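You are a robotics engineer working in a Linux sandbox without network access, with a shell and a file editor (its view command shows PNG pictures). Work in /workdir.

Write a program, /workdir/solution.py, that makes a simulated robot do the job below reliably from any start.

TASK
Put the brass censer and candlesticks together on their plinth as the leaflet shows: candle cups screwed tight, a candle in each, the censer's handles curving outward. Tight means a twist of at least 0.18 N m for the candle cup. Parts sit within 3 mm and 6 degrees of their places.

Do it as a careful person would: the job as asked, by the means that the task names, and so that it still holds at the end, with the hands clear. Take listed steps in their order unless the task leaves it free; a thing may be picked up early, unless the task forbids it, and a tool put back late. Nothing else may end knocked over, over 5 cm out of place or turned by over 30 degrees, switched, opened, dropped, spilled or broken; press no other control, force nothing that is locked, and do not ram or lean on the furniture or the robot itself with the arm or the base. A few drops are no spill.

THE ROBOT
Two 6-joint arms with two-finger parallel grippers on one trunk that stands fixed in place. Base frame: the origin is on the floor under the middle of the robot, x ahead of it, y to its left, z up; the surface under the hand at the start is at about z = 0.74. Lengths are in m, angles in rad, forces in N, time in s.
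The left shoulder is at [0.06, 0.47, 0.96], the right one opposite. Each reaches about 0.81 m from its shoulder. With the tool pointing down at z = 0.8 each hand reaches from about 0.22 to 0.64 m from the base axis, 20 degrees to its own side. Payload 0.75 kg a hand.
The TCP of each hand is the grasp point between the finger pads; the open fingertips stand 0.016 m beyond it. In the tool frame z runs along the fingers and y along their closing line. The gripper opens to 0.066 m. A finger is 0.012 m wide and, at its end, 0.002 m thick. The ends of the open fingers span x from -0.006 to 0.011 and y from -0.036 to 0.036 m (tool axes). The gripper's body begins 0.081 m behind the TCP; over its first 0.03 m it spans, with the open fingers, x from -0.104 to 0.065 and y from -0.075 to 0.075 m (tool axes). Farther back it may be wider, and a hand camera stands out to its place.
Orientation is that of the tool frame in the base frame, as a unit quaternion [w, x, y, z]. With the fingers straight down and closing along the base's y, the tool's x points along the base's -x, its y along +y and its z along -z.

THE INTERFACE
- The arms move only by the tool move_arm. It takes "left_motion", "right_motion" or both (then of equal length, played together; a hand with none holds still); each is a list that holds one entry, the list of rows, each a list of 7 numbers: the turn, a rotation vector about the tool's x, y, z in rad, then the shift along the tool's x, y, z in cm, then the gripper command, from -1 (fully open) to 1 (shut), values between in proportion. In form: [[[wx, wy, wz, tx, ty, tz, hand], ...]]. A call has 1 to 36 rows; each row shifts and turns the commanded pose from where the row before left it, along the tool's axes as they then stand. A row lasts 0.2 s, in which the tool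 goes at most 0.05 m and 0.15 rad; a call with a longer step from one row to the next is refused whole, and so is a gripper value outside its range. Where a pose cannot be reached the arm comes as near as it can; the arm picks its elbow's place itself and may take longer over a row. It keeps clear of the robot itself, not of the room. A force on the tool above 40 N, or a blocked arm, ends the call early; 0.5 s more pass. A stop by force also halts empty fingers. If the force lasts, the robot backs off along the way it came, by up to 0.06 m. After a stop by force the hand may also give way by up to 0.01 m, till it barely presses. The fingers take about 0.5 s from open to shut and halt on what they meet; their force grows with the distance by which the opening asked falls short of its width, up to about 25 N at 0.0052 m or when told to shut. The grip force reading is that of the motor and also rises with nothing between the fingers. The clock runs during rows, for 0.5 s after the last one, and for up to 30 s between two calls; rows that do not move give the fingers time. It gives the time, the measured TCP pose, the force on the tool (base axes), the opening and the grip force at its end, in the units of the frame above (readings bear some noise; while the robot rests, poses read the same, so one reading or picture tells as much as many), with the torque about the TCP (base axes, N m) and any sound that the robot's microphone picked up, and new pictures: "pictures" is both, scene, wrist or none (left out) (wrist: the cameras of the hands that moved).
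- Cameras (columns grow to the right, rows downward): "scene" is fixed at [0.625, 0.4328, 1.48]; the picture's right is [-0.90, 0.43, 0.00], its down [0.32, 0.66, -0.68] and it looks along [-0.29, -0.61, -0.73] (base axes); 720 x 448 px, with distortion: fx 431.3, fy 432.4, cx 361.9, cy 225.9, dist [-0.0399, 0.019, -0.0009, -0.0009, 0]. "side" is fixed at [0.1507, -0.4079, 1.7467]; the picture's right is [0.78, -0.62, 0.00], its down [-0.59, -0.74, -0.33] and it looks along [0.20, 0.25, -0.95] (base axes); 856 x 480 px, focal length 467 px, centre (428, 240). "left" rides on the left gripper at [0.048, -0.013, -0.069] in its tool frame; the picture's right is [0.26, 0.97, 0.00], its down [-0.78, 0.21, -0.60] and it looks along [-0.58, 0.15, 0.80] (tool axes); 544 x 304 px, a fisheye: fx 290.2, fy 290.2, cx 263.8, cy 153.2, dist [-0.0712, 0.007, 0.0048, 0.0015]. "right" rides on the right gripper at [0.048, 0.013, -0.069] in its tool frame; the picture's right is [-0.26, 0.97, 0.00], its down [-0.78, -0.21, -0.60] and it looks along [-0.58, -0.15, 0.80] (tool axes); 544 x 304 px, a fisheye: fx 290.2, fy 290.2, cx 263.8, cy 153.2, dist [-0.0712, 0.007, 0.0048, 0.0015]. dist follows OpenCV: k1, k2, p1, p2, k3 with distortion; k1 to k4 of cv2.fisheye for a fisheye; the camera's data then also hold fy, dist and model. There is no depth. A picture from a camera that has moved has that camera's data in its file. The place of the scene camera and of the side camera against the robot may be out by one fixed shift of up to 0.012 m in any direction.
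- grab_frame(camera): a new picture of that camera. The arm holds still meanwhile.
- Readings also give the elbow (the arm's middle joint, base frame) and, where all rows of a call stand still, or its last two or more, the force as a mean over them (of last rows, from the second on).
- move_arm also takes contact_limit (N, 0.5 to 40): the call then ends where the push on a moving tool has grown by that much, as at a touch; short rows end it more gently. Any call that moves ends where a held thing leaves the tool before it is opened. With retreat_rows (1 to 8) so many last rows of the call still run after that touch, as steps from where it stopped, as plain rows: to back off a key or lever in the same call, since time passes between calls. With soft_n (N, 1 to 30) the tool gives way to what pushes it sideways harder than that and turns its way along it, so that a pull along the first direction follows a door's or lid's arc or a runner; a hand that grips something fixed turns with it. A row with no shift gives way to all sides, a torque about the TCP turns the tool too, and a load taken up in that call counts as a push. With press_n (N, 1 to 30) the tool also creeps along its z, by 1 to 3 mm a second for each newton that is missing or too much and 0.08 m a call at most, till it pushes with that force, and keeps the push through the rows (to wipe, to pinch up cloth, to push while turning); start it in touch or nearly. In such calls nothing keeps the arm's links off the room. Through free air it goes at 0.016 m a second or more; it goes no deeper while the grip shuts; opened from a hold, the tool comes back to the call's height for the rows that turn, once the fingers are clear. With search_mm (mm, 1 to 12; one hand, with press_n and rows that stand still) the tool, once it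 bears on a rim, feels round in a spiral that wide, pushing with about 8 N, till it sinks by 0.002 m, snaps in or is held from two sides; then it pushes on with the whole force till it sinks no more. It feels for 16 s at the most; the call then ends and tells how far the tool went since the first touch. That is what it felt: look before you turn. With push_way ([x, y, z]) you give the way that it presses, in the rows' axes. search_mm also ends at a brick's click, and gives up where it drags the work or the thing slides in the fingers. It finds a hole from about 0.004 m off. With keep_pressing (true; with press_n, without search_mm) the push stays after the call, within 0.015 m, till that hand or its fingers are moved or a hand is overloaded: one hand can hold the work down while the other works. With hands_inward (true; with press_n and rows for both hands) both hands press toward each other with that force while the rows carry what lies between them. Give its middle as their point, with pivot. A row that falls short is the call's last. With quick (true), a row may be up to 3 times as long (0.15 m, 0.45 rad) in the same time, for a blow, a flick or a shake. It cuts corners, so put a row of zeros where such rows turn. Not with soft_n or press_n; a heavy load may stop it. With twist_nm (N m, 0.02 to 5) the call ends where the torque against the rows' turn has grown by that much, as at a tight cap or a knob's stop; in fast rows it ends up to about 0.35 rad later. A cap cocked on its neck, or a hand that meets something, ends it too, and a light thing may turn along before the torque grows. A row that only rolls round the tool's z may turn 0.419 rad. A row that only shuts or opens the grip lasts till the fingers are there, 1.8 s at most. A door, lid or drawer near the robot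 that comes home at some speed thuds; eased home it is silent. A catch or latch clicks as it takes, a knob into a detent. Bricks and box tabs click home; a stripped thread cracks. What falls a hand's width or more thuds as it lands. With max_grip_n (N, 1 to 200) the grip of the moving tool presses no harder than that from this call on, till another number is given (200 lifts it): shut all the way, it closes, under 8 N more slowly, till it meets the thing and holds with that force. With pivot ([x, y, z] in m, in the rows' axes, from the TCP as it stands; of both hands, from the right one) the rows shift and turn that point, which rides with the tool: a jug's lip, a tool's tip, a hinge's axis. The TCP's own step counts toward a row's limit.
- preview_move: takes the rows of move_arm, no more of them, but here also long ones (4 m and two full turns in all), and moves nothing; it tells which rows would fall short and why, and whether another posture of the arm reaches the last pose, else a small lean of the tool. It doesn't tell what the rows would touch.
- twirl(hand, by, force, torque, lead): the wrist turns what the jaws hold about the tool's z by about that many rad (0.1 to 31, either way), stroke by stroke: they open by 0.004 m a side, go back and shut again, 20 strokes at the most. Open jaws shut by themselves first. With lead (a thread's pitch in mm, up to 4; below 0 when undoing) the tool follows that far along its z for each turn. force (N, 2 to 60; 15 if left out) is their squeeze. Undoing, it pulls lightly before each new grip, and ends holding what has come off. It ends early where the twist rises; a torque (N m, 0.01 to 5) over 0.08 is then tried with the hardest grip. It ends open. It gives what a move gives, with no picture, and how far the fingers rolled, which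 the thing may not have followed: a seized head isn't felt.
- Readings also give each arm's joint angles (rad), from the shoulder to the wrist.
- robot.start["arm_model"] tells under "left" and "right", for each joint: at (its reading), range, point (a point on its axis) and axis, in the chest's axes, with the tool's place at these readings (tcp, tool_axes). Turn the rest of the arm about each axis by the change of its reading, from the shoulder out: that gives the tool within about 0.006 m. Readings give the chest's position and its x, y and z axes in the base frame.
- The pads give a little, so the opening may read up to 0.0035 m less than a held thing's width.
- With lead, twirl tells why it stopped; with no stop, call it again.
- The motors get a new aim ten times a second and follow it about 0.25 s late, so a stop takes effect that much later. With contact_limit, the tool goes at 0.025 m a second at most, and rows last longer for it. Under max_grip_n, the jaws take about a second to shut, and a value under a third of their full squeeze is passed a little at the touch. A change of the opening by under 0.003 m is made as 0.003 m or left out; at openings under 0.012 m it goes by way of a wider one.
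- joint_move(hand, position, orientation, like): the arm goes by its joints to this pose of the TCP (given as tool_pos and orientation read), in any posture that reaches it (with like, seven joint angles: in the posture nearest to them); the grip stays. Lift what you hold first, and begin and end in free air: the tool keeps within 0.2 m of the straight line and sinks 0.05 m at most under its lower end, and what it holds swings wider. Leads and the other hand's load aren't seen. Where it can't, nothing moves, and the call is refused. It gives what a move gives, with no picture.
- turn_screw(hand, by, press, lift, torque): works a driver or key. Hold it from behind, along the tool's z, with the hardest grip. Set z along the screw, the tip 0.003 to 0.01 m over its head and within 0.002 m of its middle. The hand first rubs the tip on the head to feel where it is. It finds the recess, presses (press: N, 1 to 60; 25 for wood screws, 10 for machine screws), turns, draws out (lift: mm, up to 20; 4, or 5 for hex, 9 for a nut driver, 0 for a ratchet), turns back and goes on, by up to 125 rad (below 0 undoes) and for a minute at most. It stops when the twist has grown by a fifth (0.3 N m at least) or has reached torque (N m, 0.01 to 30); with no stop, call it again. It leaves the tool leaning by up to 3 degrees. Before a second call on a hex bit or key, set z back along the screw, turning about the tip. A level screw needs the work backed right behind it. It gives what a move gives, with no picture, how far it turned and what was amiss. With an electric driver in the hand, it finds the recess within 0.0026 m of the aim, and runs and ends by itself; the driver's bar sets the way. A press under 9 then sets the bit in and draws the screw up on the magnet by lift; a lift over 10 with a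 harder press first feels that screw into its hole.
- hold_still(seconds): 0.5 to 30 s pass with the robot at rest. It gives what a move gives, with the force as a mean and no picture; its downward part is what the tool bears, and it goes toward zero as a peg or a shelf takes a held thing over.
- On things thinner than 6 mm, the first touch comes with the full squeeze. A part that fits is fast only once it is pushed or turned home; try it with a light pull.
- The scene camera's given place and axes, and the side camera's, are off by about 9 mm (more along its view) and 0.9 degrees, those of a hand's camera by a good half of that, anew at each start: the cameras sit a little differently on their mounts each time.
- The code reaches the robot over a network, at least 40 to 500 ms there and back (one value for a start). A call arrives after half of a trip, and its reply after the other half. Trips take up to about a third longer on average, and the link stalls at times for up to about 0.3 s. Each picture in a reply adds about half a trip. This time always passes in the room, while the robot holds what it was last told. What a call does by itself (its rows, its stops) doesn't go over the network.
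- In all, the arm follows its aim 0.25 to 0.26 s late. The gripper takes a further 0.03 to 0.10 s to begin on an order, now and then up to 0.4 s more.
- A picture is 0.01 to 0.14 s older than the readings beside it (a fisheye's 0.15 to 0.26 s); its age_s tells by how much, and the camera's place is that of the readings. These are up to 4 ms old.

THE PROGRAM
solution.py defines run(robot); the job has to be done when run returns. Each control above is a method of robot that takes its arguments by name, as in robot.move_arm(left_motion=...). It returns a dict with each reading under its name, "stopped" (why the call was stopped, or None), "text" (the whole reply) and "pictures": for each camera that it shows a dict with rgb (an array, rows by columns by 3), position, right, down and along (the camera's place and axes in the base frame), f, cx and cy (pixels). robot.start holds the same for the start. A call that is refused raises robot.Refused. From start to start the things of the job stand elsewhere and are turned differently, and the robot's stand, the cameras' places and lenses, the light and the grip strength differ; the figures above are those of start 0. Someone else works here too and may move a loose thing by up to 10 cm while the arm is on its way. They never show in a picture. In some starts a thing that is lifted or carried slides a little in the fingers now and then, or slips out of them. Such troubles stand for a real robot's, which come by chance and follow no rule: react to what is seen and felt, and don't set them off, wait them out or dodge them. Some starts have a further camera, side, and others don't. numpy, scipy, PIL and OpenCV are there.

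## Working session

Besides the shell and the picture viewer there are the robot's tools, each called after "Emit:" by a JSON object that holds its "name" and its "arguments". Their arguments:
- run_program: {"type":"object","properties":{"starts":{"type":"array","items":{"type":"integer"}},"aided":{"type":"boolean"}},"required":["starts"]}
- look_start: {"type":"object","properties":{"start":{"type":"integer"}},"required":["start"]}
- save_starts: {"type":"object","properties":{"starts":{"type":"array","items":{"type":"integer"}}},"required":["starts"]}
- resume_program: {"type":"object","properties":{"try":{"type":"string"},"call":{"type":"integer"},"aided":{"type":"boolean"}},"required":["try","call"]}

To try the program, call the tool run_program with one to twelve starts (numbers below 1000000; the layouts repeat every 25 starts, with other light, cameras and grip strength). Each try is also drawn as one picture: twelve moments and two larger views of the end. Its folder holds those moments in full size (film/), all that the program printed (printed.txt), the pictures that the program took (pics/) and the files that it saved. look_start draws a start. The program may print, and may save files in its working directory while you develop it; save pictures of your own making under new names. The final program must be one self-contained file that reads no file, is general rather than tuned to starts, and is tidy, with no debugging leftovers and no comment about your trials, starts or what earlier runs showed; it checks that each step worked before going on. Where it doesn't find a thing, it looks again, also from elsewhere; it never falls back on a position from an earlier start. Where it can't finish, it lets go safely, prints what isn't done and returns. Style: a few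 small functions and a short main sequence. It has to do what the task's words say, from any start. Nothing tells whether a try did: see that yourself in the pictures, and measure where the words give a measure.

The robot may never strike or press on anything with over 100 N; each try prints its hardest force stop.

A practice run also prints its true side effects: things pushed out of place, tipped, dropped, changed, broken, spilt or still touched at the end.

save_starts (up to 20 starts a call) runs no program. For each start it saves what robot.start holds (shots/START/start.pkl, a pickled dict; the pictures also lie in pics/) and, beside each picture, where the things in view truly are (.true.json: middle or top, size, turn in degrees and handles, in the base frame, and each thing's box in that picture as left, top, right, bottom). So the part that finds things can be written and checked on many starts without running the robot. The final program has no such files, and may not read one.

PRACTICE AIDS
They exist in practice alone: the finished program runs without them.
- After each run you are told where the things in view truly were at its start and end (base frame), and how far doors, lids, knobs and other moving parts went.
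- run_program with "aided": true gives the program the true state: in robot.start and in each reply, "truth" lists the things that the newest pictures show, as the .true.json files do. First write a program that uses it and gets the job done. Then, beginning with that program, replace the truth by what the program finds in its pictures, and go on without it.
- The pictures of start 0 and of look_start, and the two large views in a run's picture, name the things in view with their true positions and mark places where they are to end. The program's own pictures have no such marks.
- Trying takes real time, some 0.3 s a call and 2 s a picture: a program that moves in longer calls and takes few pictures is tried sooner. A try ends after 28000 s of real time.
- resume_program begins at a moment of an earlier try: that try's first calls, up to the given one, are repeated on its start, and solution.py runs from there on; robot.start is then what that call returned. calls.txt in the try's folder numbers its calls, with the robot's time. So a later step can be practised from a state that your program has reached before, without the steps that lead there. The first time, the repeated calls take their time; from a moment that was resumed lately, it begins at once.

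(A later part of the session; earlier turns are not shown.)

```bash
cd /workdir; ls; wc -l src/*.py; ls runs | tail -30
```

```text
build.py
pics
runs
shots
solution.py
src
start0
tmp
    85 src/a_geom.py
   140 src/b_shape.py
    80 src/c_parts.py
    72 src/d_view.py
   147 src/e_fit.py
   151 src/f_world.py
   371 src/g_arm.py
    68 src/h_travel.py
   103 src/i_find.py
    93 src/i_stray.py
   146 src/j_search.py
   268 src/k_handle.py
    72 src/l_screw.py
   231 src/m_job.py
    53 src/z_harness.py
  2080 total
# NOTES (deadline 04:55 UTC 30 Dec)
Leaflet order: 1 plinth, 2 pedestal (middle recess), 3 bowl, 4 handles x2, 5 lid, 6 finial, 7 feet x2, 8 stems, 9 pans, 10 cups, 11 candles.
shots/0..39 saved starts (tmp/lay.py: truth(s)). Truth lists only ONE cup. Table z .74, trays .744, plinth top .766.
sizes: plinth .314x.112x.026; foot .05x.05x.104; stem .028x.056; pan .058x.012; cup .026x.029; candle .016x.06 (in wood rack, z .747)
pedestal .058x.044x.046; bowl .094x.06x.05; handle .023x.012x.059 (in wood rack); lid .053x.042; finial .021x.032
Plinth: any yaw, centre x .34-.52, y -.175..-.264. Left tray fixed arrangement (shifts), right tray scattered. Scene cam varies hugely.
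Arm = ViperX: upper .3058, fore .3, wrist->TCP .2; shoulders (0.06,+-0.47,0.96). Commanded pose persists between calls; after force stop / unreachable it is re-anchored.
Fast moves near full stretch give false 40 N stops -> limit joint speed. Joint lag (mrad): waist +-4, shoulder -10..+25, elbow +-12.
Hand cams same intrinsics at all starts. Read cam pose off 3-8 mm, 1-2 deg. Plan: model-based edge fit + EKF (kinematic errors, parts), relay left->table->right for candlestick parts.
tmp/util.py: mont,bgr,crop,proj helpers. runs/003_start0/log.pkl first views.
Avoid wrist singularity (wrist pitch joint < .3): it flips and arm goes wild. Real time ~2 s/picture.
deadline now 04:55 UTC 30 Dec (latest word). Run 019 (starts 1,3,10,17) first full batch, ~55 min
23:30 28 Dec: fixes 1-6 applied (tmp/ed.py sub/cut helpers; tmp/jj.py RUN a b = joints per call; heard.py; mv.py). Real slide = 6 mm down (bowl). Next: batch 020, then lying parts
Run 020 (102,104-109,111-115; 90 min; reply ~17k tokens): 11/12 assembled (111 falsely said not done; 102 failed: 2nd handle slipped, lay on tray). src saved in tmp/src_020
Slips (8 in 17 starts) all within ~2-7 cm of lift-off, above origin. Handle falls on its nose, shank on the rack (102, 17). Plan: i2_stray.py: blob hunt + 4 close views + 6-DoF particle search; stand_up = pitched pick (~38) + pitched put-down (~52) (handle -> rack), lay down on a free spot first if needed.
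Tightening (tmp/tw.py RUN): fingers slip on 12-gon corners (w 25.5) till flats (24.5); 5/22 cups squeezed out in stroke (recovered). TODO: aided experiment for true cup angle vs torque; check() false alarms (111); peck bias; vacated pegs may be chosen as relay spots
00:45 29 Dec: 111 false alarm = target hidden by half-shut finger -> open WIDEST + aim along ray between fingers. New plan for lying parts: DIRECT insertion (pick camera-down 20-35, insert -x-down 55-70), relay w/ best heading if needed; needs gravity terms for roll/wrist lag.
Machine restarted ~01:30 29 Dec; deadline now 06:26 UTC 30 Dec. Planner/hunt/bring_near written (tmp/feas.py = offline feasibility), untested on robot
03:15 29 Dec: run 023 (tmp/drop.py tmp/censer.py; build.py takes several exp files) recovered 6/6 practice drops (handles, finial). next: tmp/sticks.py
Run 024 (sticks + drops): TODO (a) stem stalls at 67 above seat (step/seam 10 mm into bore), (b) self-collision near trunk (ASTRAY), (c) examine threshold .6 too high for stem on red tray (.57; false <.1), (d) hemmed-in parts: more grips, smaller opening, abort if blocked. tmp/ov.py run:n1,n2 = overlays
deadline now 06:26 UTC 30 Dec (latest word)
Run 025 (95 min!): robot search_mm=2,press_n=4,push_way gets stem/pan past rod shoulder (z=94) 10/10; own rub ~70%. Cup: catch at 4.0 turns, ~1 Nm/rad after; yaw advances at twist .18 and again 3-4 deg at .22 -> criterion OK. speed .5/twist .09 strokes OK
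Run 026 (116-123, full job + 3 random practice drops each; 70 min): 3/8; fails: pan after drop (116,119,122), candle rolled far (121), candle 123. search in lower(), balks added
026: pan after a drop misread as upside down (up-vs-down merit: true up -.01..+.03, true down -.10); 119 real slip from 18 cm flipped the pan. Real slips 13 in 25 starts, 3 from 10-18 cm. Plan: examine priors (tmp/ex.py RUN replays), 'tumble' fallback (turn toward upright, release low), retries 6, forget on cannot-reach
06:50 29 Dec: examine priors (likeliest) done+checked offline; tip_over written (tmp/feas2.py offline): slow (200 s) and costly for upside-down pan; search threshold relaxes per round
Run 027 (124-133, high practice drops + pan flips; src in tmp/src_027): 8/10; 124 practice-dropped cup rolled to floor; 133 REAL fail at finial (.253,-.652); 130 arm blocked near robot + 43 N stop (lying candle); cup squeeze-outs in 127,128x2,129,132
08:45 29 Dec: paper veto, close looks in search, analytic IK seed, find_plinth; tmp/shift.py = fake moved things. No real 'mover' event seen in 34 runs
024_start12
024_start5
025_start15
025_start5
026_start116
026_start117
026_start118
026_start119
026_start120
026_start121
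026_start122
026_start123
027_start124
027_start125
027_start126
027_start127
027_start128
027_start129
027_start130
027_start131
027_start132
027_start133
028_start135
028_start137
028_start140
028_start143
028_start144
028_start145
028_start156
028_start158
```

```bash
cd /workdir; cat src/m_job.py; cat src/k_handle.py
```

```text
# ---------------------------------------------------------------- the job

def lies_at(part, goals):
    """Whether a part is at one of these poses, or screwed down from there."""
    off = min((gap(part.pose, goal) for goal in goals), key=lambda off: length(off[3:]))
    off[2] -= np.clip(off[2], -part.kind.thread * MM, 0)
    return length(off[:3]) < 4 * MM and length(off[3:]) < 12 * DEG


class Job:
    def __init__(self, robot):
        self.world = World()
        self.left, self.right = self.arms = [Arm(robot, self.world, side) for side in ('left', 'right')]
        self.fitted, self.bare = [], None

    def take_turn(self, side):
        """Parks the other arm and gives the one of this side."""
        park(self.left if side == 'right' else self.right)
        return getattr(self, side)

    def free_hands(self):
        """Puts what a hand still holds back or, failing that, on a bare place, and opens fingers that are shut."""
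        for arm in self.arms:
            if part := arm.load:
                origin, part.origin = part.origin, None
                set_down(arm, *origin or (None, resting(part.kind, part.pose, self.spots(part, arm)[0])))
            elif arm.opening == 0:
                arm.set_opening(min(WIDEST, max(arm.width + 0.016, 0.04)))

    def survey(self):
        """Finds the plinth, all parts, and room to pass a part from hand to hand."""
        for arm in self.arms:
            if not arm.tuned:
                tune(arm)
        for plinth in self.world.of_kind(PLINTH):
            self.world.forget(plinth)
        for ground in GROUNDS:
            search(self.take_turn(ground.side), ground, ground.kinds)
        if self.bare is None:
            self.world.pegs = [part.place + UP * height for part in self.world.bodies if part.kind in PEGGED
                               for height in (0.005, 0.015, 0.025)]
            self.bare = bare_places(self.take_turn('left'))
        if missing(self.world, [PLINTH]):
            raise Trouble('cannot find the plinth')

    def find_plinth(self, plinth):
        """Finds the plinth anew, and with it all that is fitted on it."""
        world, poses = self.world, [plinth.pose]
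        world.forget(plinth)
        search(self.take_turn('right'), MIDDLE, MIDDLE.kinds)
        for found in world.of_kind(PLINTH):
            world.forget(found)
            poses = turned(found.pose, np.pi)
        pose = min(poses, key=lambda pose: length(gap(pose, plinth.pose)[3:]))
        world.put(plinth, None, pose, spread_of((3, 3, 0.5), (0.1, 0.1, 1)))
        world.bodies += self.fitted

    def free_seats(self, kind):
        """The bearers, and the poses on them, that still lack a part of this kind."""
        seat = frame(np.array([kind.seat[0], 0, kind.seat[1]]) * MM)
        seats = [(bearer, frame(turn=UP * turn) @ seat) for bearer in self.world.of_kind(PLINTH) + self.fitted
                 if bearer.kind is kind.bearer for turn in ((0, np.pi) if kind.seat[0] else (0,))]
        return [(bearer, seat) for bearer, seat in seats
                if all(length(part.place - apply(bearer.pose, seat[:3, 3])) > 0.02
                       for part in self.fitted if part.kind is kind)]

    def find(self, kind, bearer, seat):
        """Looks for a missing part: on its seat, in its rack, round where it was last, then everywhere."""
        world, last = self.world, self.world.lost.get(kind)
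        if last is not None and length((last - apply(bearer.pose, seat[:3, 3]))[:2]) < 0.03:
            recognise(self.right, self.view_of(last, 0), kind, bearer, seat)
        racks = [rack for rack in RACKED if RACKED[rack] is kind]
        grounds = sorted(GROUNDS, key=lambda ground: not {kind, *racks} & set(ground.kinds))
        for rack in [body for body in world.bodies if body.kind in racks and body.misses]:
            world.forget(rack)
        if missing(world, racks):
            search(self.take_turn(grounds[0].side), grounds[0], racks)
        for ground in ([] if last is None else [ground_round(last)]) + grounds:
            if missing(world, [kind]):
                hunt(self.take_turn(ground.side), ground, kind)
        if missing(world, [kind]):
            raise Trouble(f'cannot find the {kind.name}')

    def view_of(self, place, turn, slant=0.45):
        """The right hand looks at a place over the plinth from close by."""
        arm = self.take_turn('right')
        look_at(arm, *place[:2], bearing_of(arm, place) + turn, 0.11, place[2], slant)
        return arm.look()

    def spots(self, part, giver):
        """A few bare places, away from other things, that this hand and the right one reach well; the best first."""
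        room = KDTree(Room(self.world, part).dots[:, :2]).query(self.bare[:, :2])[0]
        stretch = np.maximum(*[length(self.bare - arm.shoulder) for arm in (giver, self.right)]).clip(0.48)
        spots = []
        for index in np.argsort(stretch + 3 * np.maximum(0.06 - room, 0) + (room < 0.04)):
            if not spots or room[index] > 0.04 and length(self.bare[index] - spots).min() > 0.04:
                spots.append(self.bare[index])
        return spots[:4]

    def routes(self, planner, pose, bearer, seat):
        """The right hand's best way to take a part from this pose: its cost, the grasp, the bearer and the goal.

        A handle that lies may go by way of its rack.
        """
        world, kind = self.world, planner.kind
        across = bearer.pose[:3, 0] * (bearer.kind is PLINTH)
        routes = [(*planner.plan(pose, turned(bearer.pose @ seat, kind.period), across), bearer)]
        if kind is HANDLE and lean(pose) > 45 * DEG:
            routes = [route for route in routes if route[1] is not None and abs(route[1][1, 1]) > 0.5]
            routes += [(*planner.plan(pose, turned(hole, np.pi)), rack) for rack, hole in free_holes(world, kind)]
        return min(routes, key=lambda route: route[0] + 2 * (route[3] is not bearer), default=(np.inf,) * 4)

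    def tip_over(self, arm, part):
        """Turns a part as near to upright as one hold allows, and lets it settle from close above a bare place."""
        cost, grasp, goal = Planner(arm, part).tipping(part.pose, self.spots(part, arm)[:2])
        dbg('tip', arm.side, part.kind.name, 'cost %.1f' % cost, cost < 30 and (round(tilt(part.pose @ grasp) / DEG), round(tilt(goal @ grasp) / DEG), round(lean(goal) / DEG), goal[:3, 3].round(3)))
        if cost < 30:
            pick(self.take_turn(arm.side), part, grasp)
            insert(arm, None, goal)
            release(arm, part, None)
        self.world.forget(part)
        raise Trouble(f'the {part.kind.name} could not be raised from where it lay')

    def bring_near(self, arm, part, bearer, seat):
        """An arm sets a part down on a bare place; one that lies, turned so that the right hand can raise it."""
        giver, taker, spots = Planner(arm, part), Planner(self.right, part), self.spots(part, arm)
        rest = resting(part.kind, part.pose)
        if lean(rest) < 45 * DEG:
            cost, grasp, goal = giver.plan(part.pose, turned(frame(spots[0]) @ rest, 0))
        else:
            ways = [giver.plan(part.pose, [frame(spot, UP * turn * DEG) @ rest])
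                    for spot in spots for turn in range(0, 360, 30)]
            onward = [self.routes(taker, goal, bearer, seat)[0] if cost < 25 else np.inf for cost, _, goal in ways]
            if min(onward) > 15:
                self.tip_over(arm, part)
            cost, grasp, goal = ways[np.argmin(np.add(onward, [way[0] for way in ways]))]
        dbg('near', arm.side, part.kind.name, 'cost %.1f' % cost, cost < 25 and (round(tilt(part.pose @ grasp) / DEG), round(tilt(goal @ grasp) / DEG), goal[:3, 3].round(3)))
        if cost < 25:
            pick(self.take_turn(arm.side), part, grasp)
            set_down(arm, None, goal)

    def carry(self, part, bearer, seat):
        """The right hand brings a part to its seat, or a stage nearer to it; the left passes it over if need be."""
        arm, spot = self.right, self.spots(part, self.left)[0]
        cost, grasp, goal, parent = self.routes(Planner(arm, part), part.pose, bearer, seat)
        far = length(part.place - arm.shoulder) > length(spot - arm.shoulder) + 0.03 and part.place[1] > -0.15
        if far and (cost > 3 or tilt(part.pose @ grasp) > 0.1) or cost > 7 and lean(part.pose) > 45 * DEG:
            self.bring_near(self.left if far else arm, part, bearer, seat)
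            cost, grasp, goal, parent = self.routes(Planner(arm, part), part.pose, bearer, seat)
        if cost > 20:
            self.world.forget(part)
            raise Trouble(f'cannot reach the {part.kind.name} or its place')
        dbg('plan', part.kind.name, 'cost %.1f' % cost, round(tilt(part.pose @ grasp) / DEG), round(tilt(goal @ grasp) / DEG), parent.kind.name)
        goal = inverse(parent.pose) @ goal
        pick(self.take_turn('right'), part, grasp)
        insert(arm, parent, goal)
        if not part.kind.thread or tilt(arm.pose) > 25 * DEG:
            release(arm, part, parent)

    def fit_one(self, kind, bearer, seat):
        """Brings a loose part of the kind to its seat."""
        world, arm = self.world, self.right
        if missing(world, [kind]):
            self.find(kind, bearer, seat)
        for body in world.bodies:
            if body.parent is None:
                world.loosen(body, spread_of((1, 1, 0), (0, 0, 0.4)))
        goals = turned(bearer.pose @ seat, kind.period)
        part = min((part for part in world.of_kind(kind) if part not in self.fitted),
                   key=lambda part: (not lies_at(part, goals), length(part.place - arm.shoulder)))
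        if not lies_at(part, goals):
            self.carry(part, bearer, seat)
        if part.parent not in (arm, bearer) and not lies_at(part, goals):
            self.carry(part, bearer, seat)
        if kind.thread:
            screw_on(self.take_turn('right') if arm.load is None else arm, part, bearer)
        dbg('left', kind.name, part.seen, gap(part.pose, bearer.pose @ seat)[:3] * 1000, round(lean(part.pose) / DEG, 1))
        if not lies_at(part, turned(bearer.pose @ seat, kind.period)):
            raise Trouble(f'the {kind.name} does not sit in its place')
        place = [*part.place[:2], apply(bearer.pose, seat[:3, 3])[2] - kind.thread * MM]
        world.put(part, bearer, frame(place, UP * heading(part.pose)), spread_of(0.7, (0.2, 0.2, 1)))
        self.fitted.append(part)
        if kind in (PEDESTAL, BOWL, LID, FOOT) and part.origin and lean(part.origin[1]) < 5 * DEG:
            self.bare = np.vstack([self.bare, part.origin[1][:3, 3]])

    def check(self):
        """Looks whether the topmost parts are still in place, as they can be only if all is sound below."""
        for part in [part for part in self.fitted if part.kind in (HANDLE, FINIAL, CANDLE)]:
            if not any(self.view_of(part.place, turn * DEG, 0.9) and part.seen for turn in (0, 50, -50)):
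                self.fitted.remove(part)
                self.world.forget(part)
                raise Trouble(f'the {part.kind.name} is no longer in its place')

    def work(self):
        """Does what is still to be done."""
        self.free_hands()
        if not self.fitted:
            self.survey()
        elif not self.fitted[0].root.sightings:
            self.find_plinth(self.fitted[0].root)
        for kind in ORDER:
            while seats := self.free_seats(kind):
                save_state(kind.name, self)  # dbg
                self.fit_one(kind, *seats[0])
        self.check()

    def leave(self):
        """Lets go of all and takes the hands away."""
        self.free_hands()
        for arm in self.arms:
            park(arm)


def succeeds(step, robot):
    try:
        step()
    except (Trouble, robot.Refused) as trouble:
        print(trouble)
        dbg('TROUBLE', trouble)
        return False
    return True


def run(robot):
    job, failures = Job(robot), []
    while not (done := succeeds(job.work, robot)) and failures.count(len(job.fitted)) < 6:
        failures.append(len(job.fitted))
    any(succeeds(job.leave, robot) for _ in range(3))
    if not done:
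        lacking = [kind.name for kind in ORDER if sum(part.kind is kind for part in job.fitted) < 1 + (kind in PAIRS)]
        print('Not done:', ', '.join(lacking) or 'the last check')
# ---------------------------------------------------------------- picking and placing

def fingertip(kind):
    """The point of the hand that is to meet a part's pinch; for a cup it lies on the wrist's axis."""
    return PAD * [not kind.thread, 1, 1]


def tilt(hand):
    """How far the fingers point away from straight down."""
    return np.pi - lean(hand)


def grasps(kind, pose):
    """The hand's poses in a part's frame by which it can be taken where it lies, each with its drawback."""
    floor = apply(pose, kind.shape.dots)[:, 2].min() + MM
    tips = np.array([(x * MM, side * opening_for(kind, pose) / 2, 16 * MM) for x in (-1, 9) for side in (-1, 1)])
    pitches = np.array([7, 14, 21, 30, 40, 48, 55, 62, 70, 80, 90, 100, 110, 142, 150, 160, 180])
    for turn, x, z, drawback in kind.flats or [(turn, *kind.grip, 0) for turn in range(0, 360, 15)]:
        for pitch in [0, *pitches, *-pitches[0 if kind.flats else 5:]]:
            grasp = downward(np.array([x, 0, z]) * MM, turn * DEG, pitch * DEG) @ frame(-fingertip(kind))
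            hand = pose @ grasp
            if tilt(hand) < 46 * DEG and abs(hand[2, 1]) < 0.55:
                short = floor - apply(hand, tips)[:, 2].min()
                askew = abs(hand[2, 1]) * (12 if kind.flats else 5)
                yield grasp @ frame(-UP * np.clip(short, 0, 5 * MM)), drawback + askew + max(short / MM - 5, 0)


def opening_for(kind, pose=np.eye(4)):
    """How wide the fingers go round a part; one that has fallen over may lie close to other things."""
    return min(WIDEST, (kind.width + (16 if lean(pose) < 30 * DEG else 10)) * MM)


def strain(arm, room, pose, kind, boxes):
    """How badly a hand pose suits for taking or leaving a part; under 1 is good, over 10 will not do."""
    joints, miss = arm.solve(pose)
    if miss > 1 * MM:
        return 20 + miss / MM
    miss = arm.solve(raised(pose, (kind.entry + 15) * MM), joints)[1]
    clearance = min(room.clearance(raised(pose, lift), boxes) for lift in (0, 0.02))
    balks = sum(length(gap(pose, balk) * np.repeat([1, 0.05], 3)) < 0.018 for balk in arm.world.balks)
    freedom = abs(np.linalg.det(unit(arm.hand_at(joints)[1][:3, [0, 1, 4]].T)))
    return (3 * miss / MM + 12 * np.exp(-clearance / (3 * MM)) + 4 * max(0, 0.7 - joints[2])
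            + 6 * max(0, 0.6 - freedom) + 0.03 * joints[5] ** 2 + 0.1 * abs(joints[3]) + 3 * balks)


class Planner:
    """Chooses how an arm is to take a part and in which of several poses it is to leave it."""

    def __init__(self, arm, part):
        self.arm, self.kind, self.room, self.rated = arm, part.kind, Room(arm.world, part), {}
        self.boxes = hand_boxes(opening_for(part.kind, part.pose))

    def rate(self, hand, across=np.zeros(3)):
        key = tuple(np.round(hand[:3].ravel(), 3))
        if key not in self.rated:
            self.rated[key] = strain(self.arm, self.room, hand, self.kind, self.boxes)
        return self.rated[key] + (hand[:3, 0] @ across) ** 2

    def plan(self, pose, goals, across=np.zeros(3)):
        """The cost, the grasp and the goal that serve best. At the goal the camera should look square to across."""
        options, best = [], (np.inf, None, None)
        for grasp, drawback in grasps(self.kind, pose):
            tilts, camera_low = np.array([tilt(pose @ grasp), tilt(goals[0] @ grasp)]), (goals[0] @ grasp)[2, 0] < -0.55
            awkward = 3 * (tilts.sum() - abs(lean(pose) - lean(goals[0]))) + 0.4 * (tilts > 4 * DEG).sum()
            options.append((drawback + awkward + 7 * camera_low, grasp))
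        for least, grasp in sorted(options, key=lambda option: option[0]):
            if least < best[0] and (first := least + self.rate(pose @ grasp)) < best[0]:
                best = min([best] + [(first + self.rate(goal @ grasp, across), grasp, goal) for goal in goals],
                           key=lambda option: option[0])
        return best

    def tipping(self, pose, spots):
        """The cost, the grasp and the pose in which to let a part go, so that it settles more nearly upright."""
        kind, ways = self.kind, [(np.inf, None, None)]
        picks = sorted(((drawback + self.rate(pose @ grasp), grasp) for grasp, drawback in grasps(kind, pose)),
                       key=lambda pick: -pick[0])
        for first, grasp in {tuple(grasp[2, :3].round(1)): (cost, grasp) for cost, grasp in picks}.values():
            for pitch in np.arange(-80, 81, 5) * DEG:
                held, short = (downward(UP, 0, share * pitch) @ inverse(grasp) for share in (1, 0.85))
                settled = max(lean(resting(kind, held)), lean(resting(kind, short)))
                for spot, turn in product(spots, turned(np.eye(4), 30 * DEG)) if settled < lean(pose) - 0.8 else ():
                    goal = standing_on(kind, (turn @ held)[:3, :3], spot)
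                    height = max(0, 0.007 - self.room.clearance(goal @ grasp, self.boxes))
                    if (least := first + 100 * height + 5 * settled + lean(held)) < ways[-1][0] and height < 0.06:
                        way = least + self.rate(raised(goal, height) @ grasp), grasp, raised(goal, height)
                        ways.append(min(way, ways[-1], key=lambda way: way[0]))
        return ways[-1]


def gripped(part, hand, grasp):
    """A part's pose once the closing fingers have centred and squared it."""
    local, held = inverse(hand) @ part.pose, apply(grasp, PAD)
    axes = local[:3, :3]
    normal = axes @ grasp[:3, 1] if part.kind.flats else unit(np.eye(3)[1] - axes[1, 2] * axes[:, 2])
    axes = turn_onto(normal, np.eye(3)[1]) @ axes
    return hand @ frame(apply(local, held) * [1, 0, 1] - axes @ held, axes)


def standing_on(kind, axes, place):
    """The pose with these axes in which a part's middle is over a place and its lowest point level with that."""
    return frame(place - np.r_[(axes @ kind.shape.middle)[:2], (kind.shape.dots @ axes[2]).min()], axes)


def resting(kind, pose, place=np.zeros(3)):
    """The pose in which a part, set down as it is turned now, would lie still with its middle over a place."""
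    dots, axes = kind.shape.dots, pose[:3, :3]
    faces = ConvexHull(dots - dots.mean(0)).equations
    for _ in range(4):
        axes = turn_onto(axes @ faces[np.argmax(faces[:, :3] @ axes[2] / faces[:, 3]), :3], -UP) @ axes
    upright = min(lean(pose), lean(axes)) < 15 * DEG
    return standing_on(kind, frame(turn=UP * heading(axes))[:3, :3] if upright else axes, place)


def line_up(arm, tip, spot, tolerance):
    """Turns the waist and the wrist till the shoulder alone would bring a point of the hand onto the spot."""
    push = np.zeros(6)
    for _ in range(7):
        joints, point = arm.joints, apply(arm.pose, tip)
        moves = (lever(point - arm.place) @ arm.hand_at(joints)[1]) * [1, 1, 0, 0, 1, 0]
        step = np.linalg.lstsq(moves, spot - point)[0] * [1, 0, 1, 1, 1, 1]
        misses = abs(step) * length(moves.T)
        dbg('  line', (step * length(moves.T))[[0, 4]] * 1000)
        if length(misses) < tolerance:
            break
        push = np.where(misses > tolerance / 2, step + push * (push * step > 0), 0)
        arm.follow([joints + push], free=False)
        push = np.where(abs(arm.joints - joints) < 0.001, np.clip(push, -0.004, 0.004), 0)


def headroom(part):
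    """How far a part stands above its pinch."""
    return part.dots[:, 2].max() - apply(part.pose, part.kind.pinch)[2]


def approach(arm, part, grasp):
    """Brings the open fingers down round a part, looking at it on the way."""
    above, arm.opening, sighted = headroom(part) + 0.012, opening_for(part.kind, part.pose), False
    travel(arm, arm.solve(raised(part.pose @ grasp, above + 0.04), stiff=0.1)[0])
    for height in (above + 0.012, above / 2, 0.001):
        arm.look(part)
        sighted = sighted or arm.world.in_sight(part)
        if part.misses > 1 or height < above and not sighted:
            arm.world.forget(part)
            raise Trouble(f'the {part.kind.name} is not where it was')
        arm.glide(raised(part.pose @ grasp, height), 0.3)


def seize(arm, part, tip):
    """Brings the point tip between the open fingers onto a part's pinch, and shuts them unless they are held off."""
    kind = part.kind
    for last in (False, False, True):
        arm.look()
        if apply(arm.pose, tip)[2] - apply(part.pose, kind.pinch)[2] < 5 * MM:
            line_up(arm, tip, apply(part.pose, kind.pinch), 0.8 * MM)
        off = apply(part.pose, kind.pinch) - apply(arm.pose, tip)
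        dbg('pick off', -off * 1000)
        if last or length(off * [1, 1, 0.6]) < 2.5 * MM:
            break
        arm.glide(frame(off) @ arm.pose, 0.3)
    arm.relax()
    if off[2] > -6 * MM:
        arm.set_opening(0)
    dbg('closed', round(arm.width / MM, 1), arm.reply[arm.side + '_finger_force'])
    if not arm.holds(kind):
        arm.world.balks.append(arm.pose)
        arm.world.forget(part)
        raise Trouble(f'the {kind.name} is not between the fingers')


def pick(arm, part, grasp):
    """Takes a part and lifts it clear."""
    approach(arm, part, grasp)
    seize(arm, part, apply(inverse(grasp), part.kind.pinch))
    part.origin = part.parent, part.local
    arm.world.put(part, arm, gripped(part, arm.pose, grasp), spread_of((0.7, 0.5, 0.4), (0.5, 0.5, 1)))
    arm.world.loosen(part, arm.play(spread_of(1, 3)) * np.sin(lean(part.pose)) ** 2)
    before = part.local  # dbg
    arm.look()
    arm.glide(raised(arm.pose, 0.035), 0.3)
    arm.look()
    dbg('in hand', part.seen, gap(part.local, before) * U, round(arm.width / MM, 1))


def lower(arm, target, entry, searches):
    """Lets the part in the hand down till it bears on something lightly; tells how high above its target.

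    Where it catches too high, the hand may feel round for the way on, so many times at the most.
    """
    part, stalls, axis = arm.load, 0, None
    while (height := part.place[2] - target[2, 3]) > -0.006 and (stalls < 2 or searches and height > 0.004):
        depth = 0.004 + 0.0015 * stalls
        if stalls >= 2:
            arm.feel_round()
            searches, axis = searches - 1, None
        elif height > entry - 0.003 or height < 0.004:
            arm.dip(depth)
        else:
            axis = frame(part.place, target[:3, :3]) if axis is None else axis
            arm.glide(raised(axis, part.place[2] - depth - axis[2, 3]) @ inverse(part.local), 0.2, free=False)
        stalls = stalls + 1 if height - (part.place[2] - target[2, 3]) < 0.001 else 0
        dbg('  down', stalls, searches, gap(part.pose, target) * U)
    arm.relax()
    arm.world.loosen(part, arm.play(spread_of((0.2, 0.1, 0.2), (0.1, 0.5, 0.2))))
    return height


def insert(arm, parent, seat):
    """Brings the part in the hand onto its seat, a pose on the parent, trying again a little aside where it catches."""
    part = arm.load
    entry = part.kind.entry * MM if parent else 0.005

    def target(height=0.0):
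        return raised(parent.pose @ seat if parent else seat, height)

    def hand(height):
        return target(height) @ inverse(part.local)

    back = frame(unit(hand(0)[:3, 0] * [1, 1, 0]) * -0.015)
    travel(arm, arm.solve(back @ hand(entry + 0.04), stiff=0.1)[0])
    for height in (0.022, 0.012):
        arm.look(parent)
        sights = [body.seen for body in arm.world.bodies if parent and body.root is parent.root]
        if parent and not any(sights) and (False in sights or height < 0.02):
            parent.root.sightings = 0
            raise Trouble(f'the {parent.kind.name} is not where it was')
        arm.glide(hand(entry + height), 0.3)
    for attempt in range(14):
        aside = frame(turn=UP * 2.4 * attempt)[:3, 0] * 0.5 * MM * np.sqrt(max(0, attempt - 1))
        arm.look()
        arm.glide(frame(aside) @ hand(entry + 0.005), 0.3)
        if parent:
            arm.look()
            line_up(arm, part.local[:3, 3], target(entry)[:3, 3] + aside, 0.5 * MM)
        height = lower(arm, target(), entry if parent else -np.inf, 2 if parent and parent.kind is FOOT else 0)
        arm.look()
        dbg('lowered', part.kind.name, attempt, gap(part.pose, target()) * U)
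        if not parent or height < 0.003:
            return
        arm.glide(hand(entry + 0.012), 0.3, free=False)
        arm.world.loosen(parent, spread_of((0.2, 0.2, 0), (0, 0, 0.1)))
    raise Trouble(f'the {part.kind.name} does not go in')


def release(arm, part, parent):
    """Lets go of a part, draws the hand off and looks whether the part has stayed."""
    world = arm.world
    world.put(part, parent, part.pose, spread_of(0.7, 1))
    arm.set_opening(opening_for(part.kind))
    arm.look()
    away = -arm.pose[:3, 2] if tilt(arm.pose) > 42 * DEG else UP
    for step in (away * (headroom(part) + 0.035), unit(arm.pose[:3, 0] * [1, 1, 0]) * -0.02 + UP * 0.015):
        arm.glide(frame(step) @ arm.pose, 0.4)
        arm.look()
        if part.seen:
            return
    if part.seen is False:
        world.forget(part)
        raise Trouble(f'the {part.kind.name} has not stayed where it was put')


def set_down(arm, parent, pose):
    """Leaves the part in the hand in its rack or on the table."""
    part = arm.load
    insert(arm, parent, pose)
    release(arm, part, parent)
    arm.world.put(part, parent, levelled(part.kind, part.pose), spread_of(0.7, (0.2, 0.2, 1)))
```

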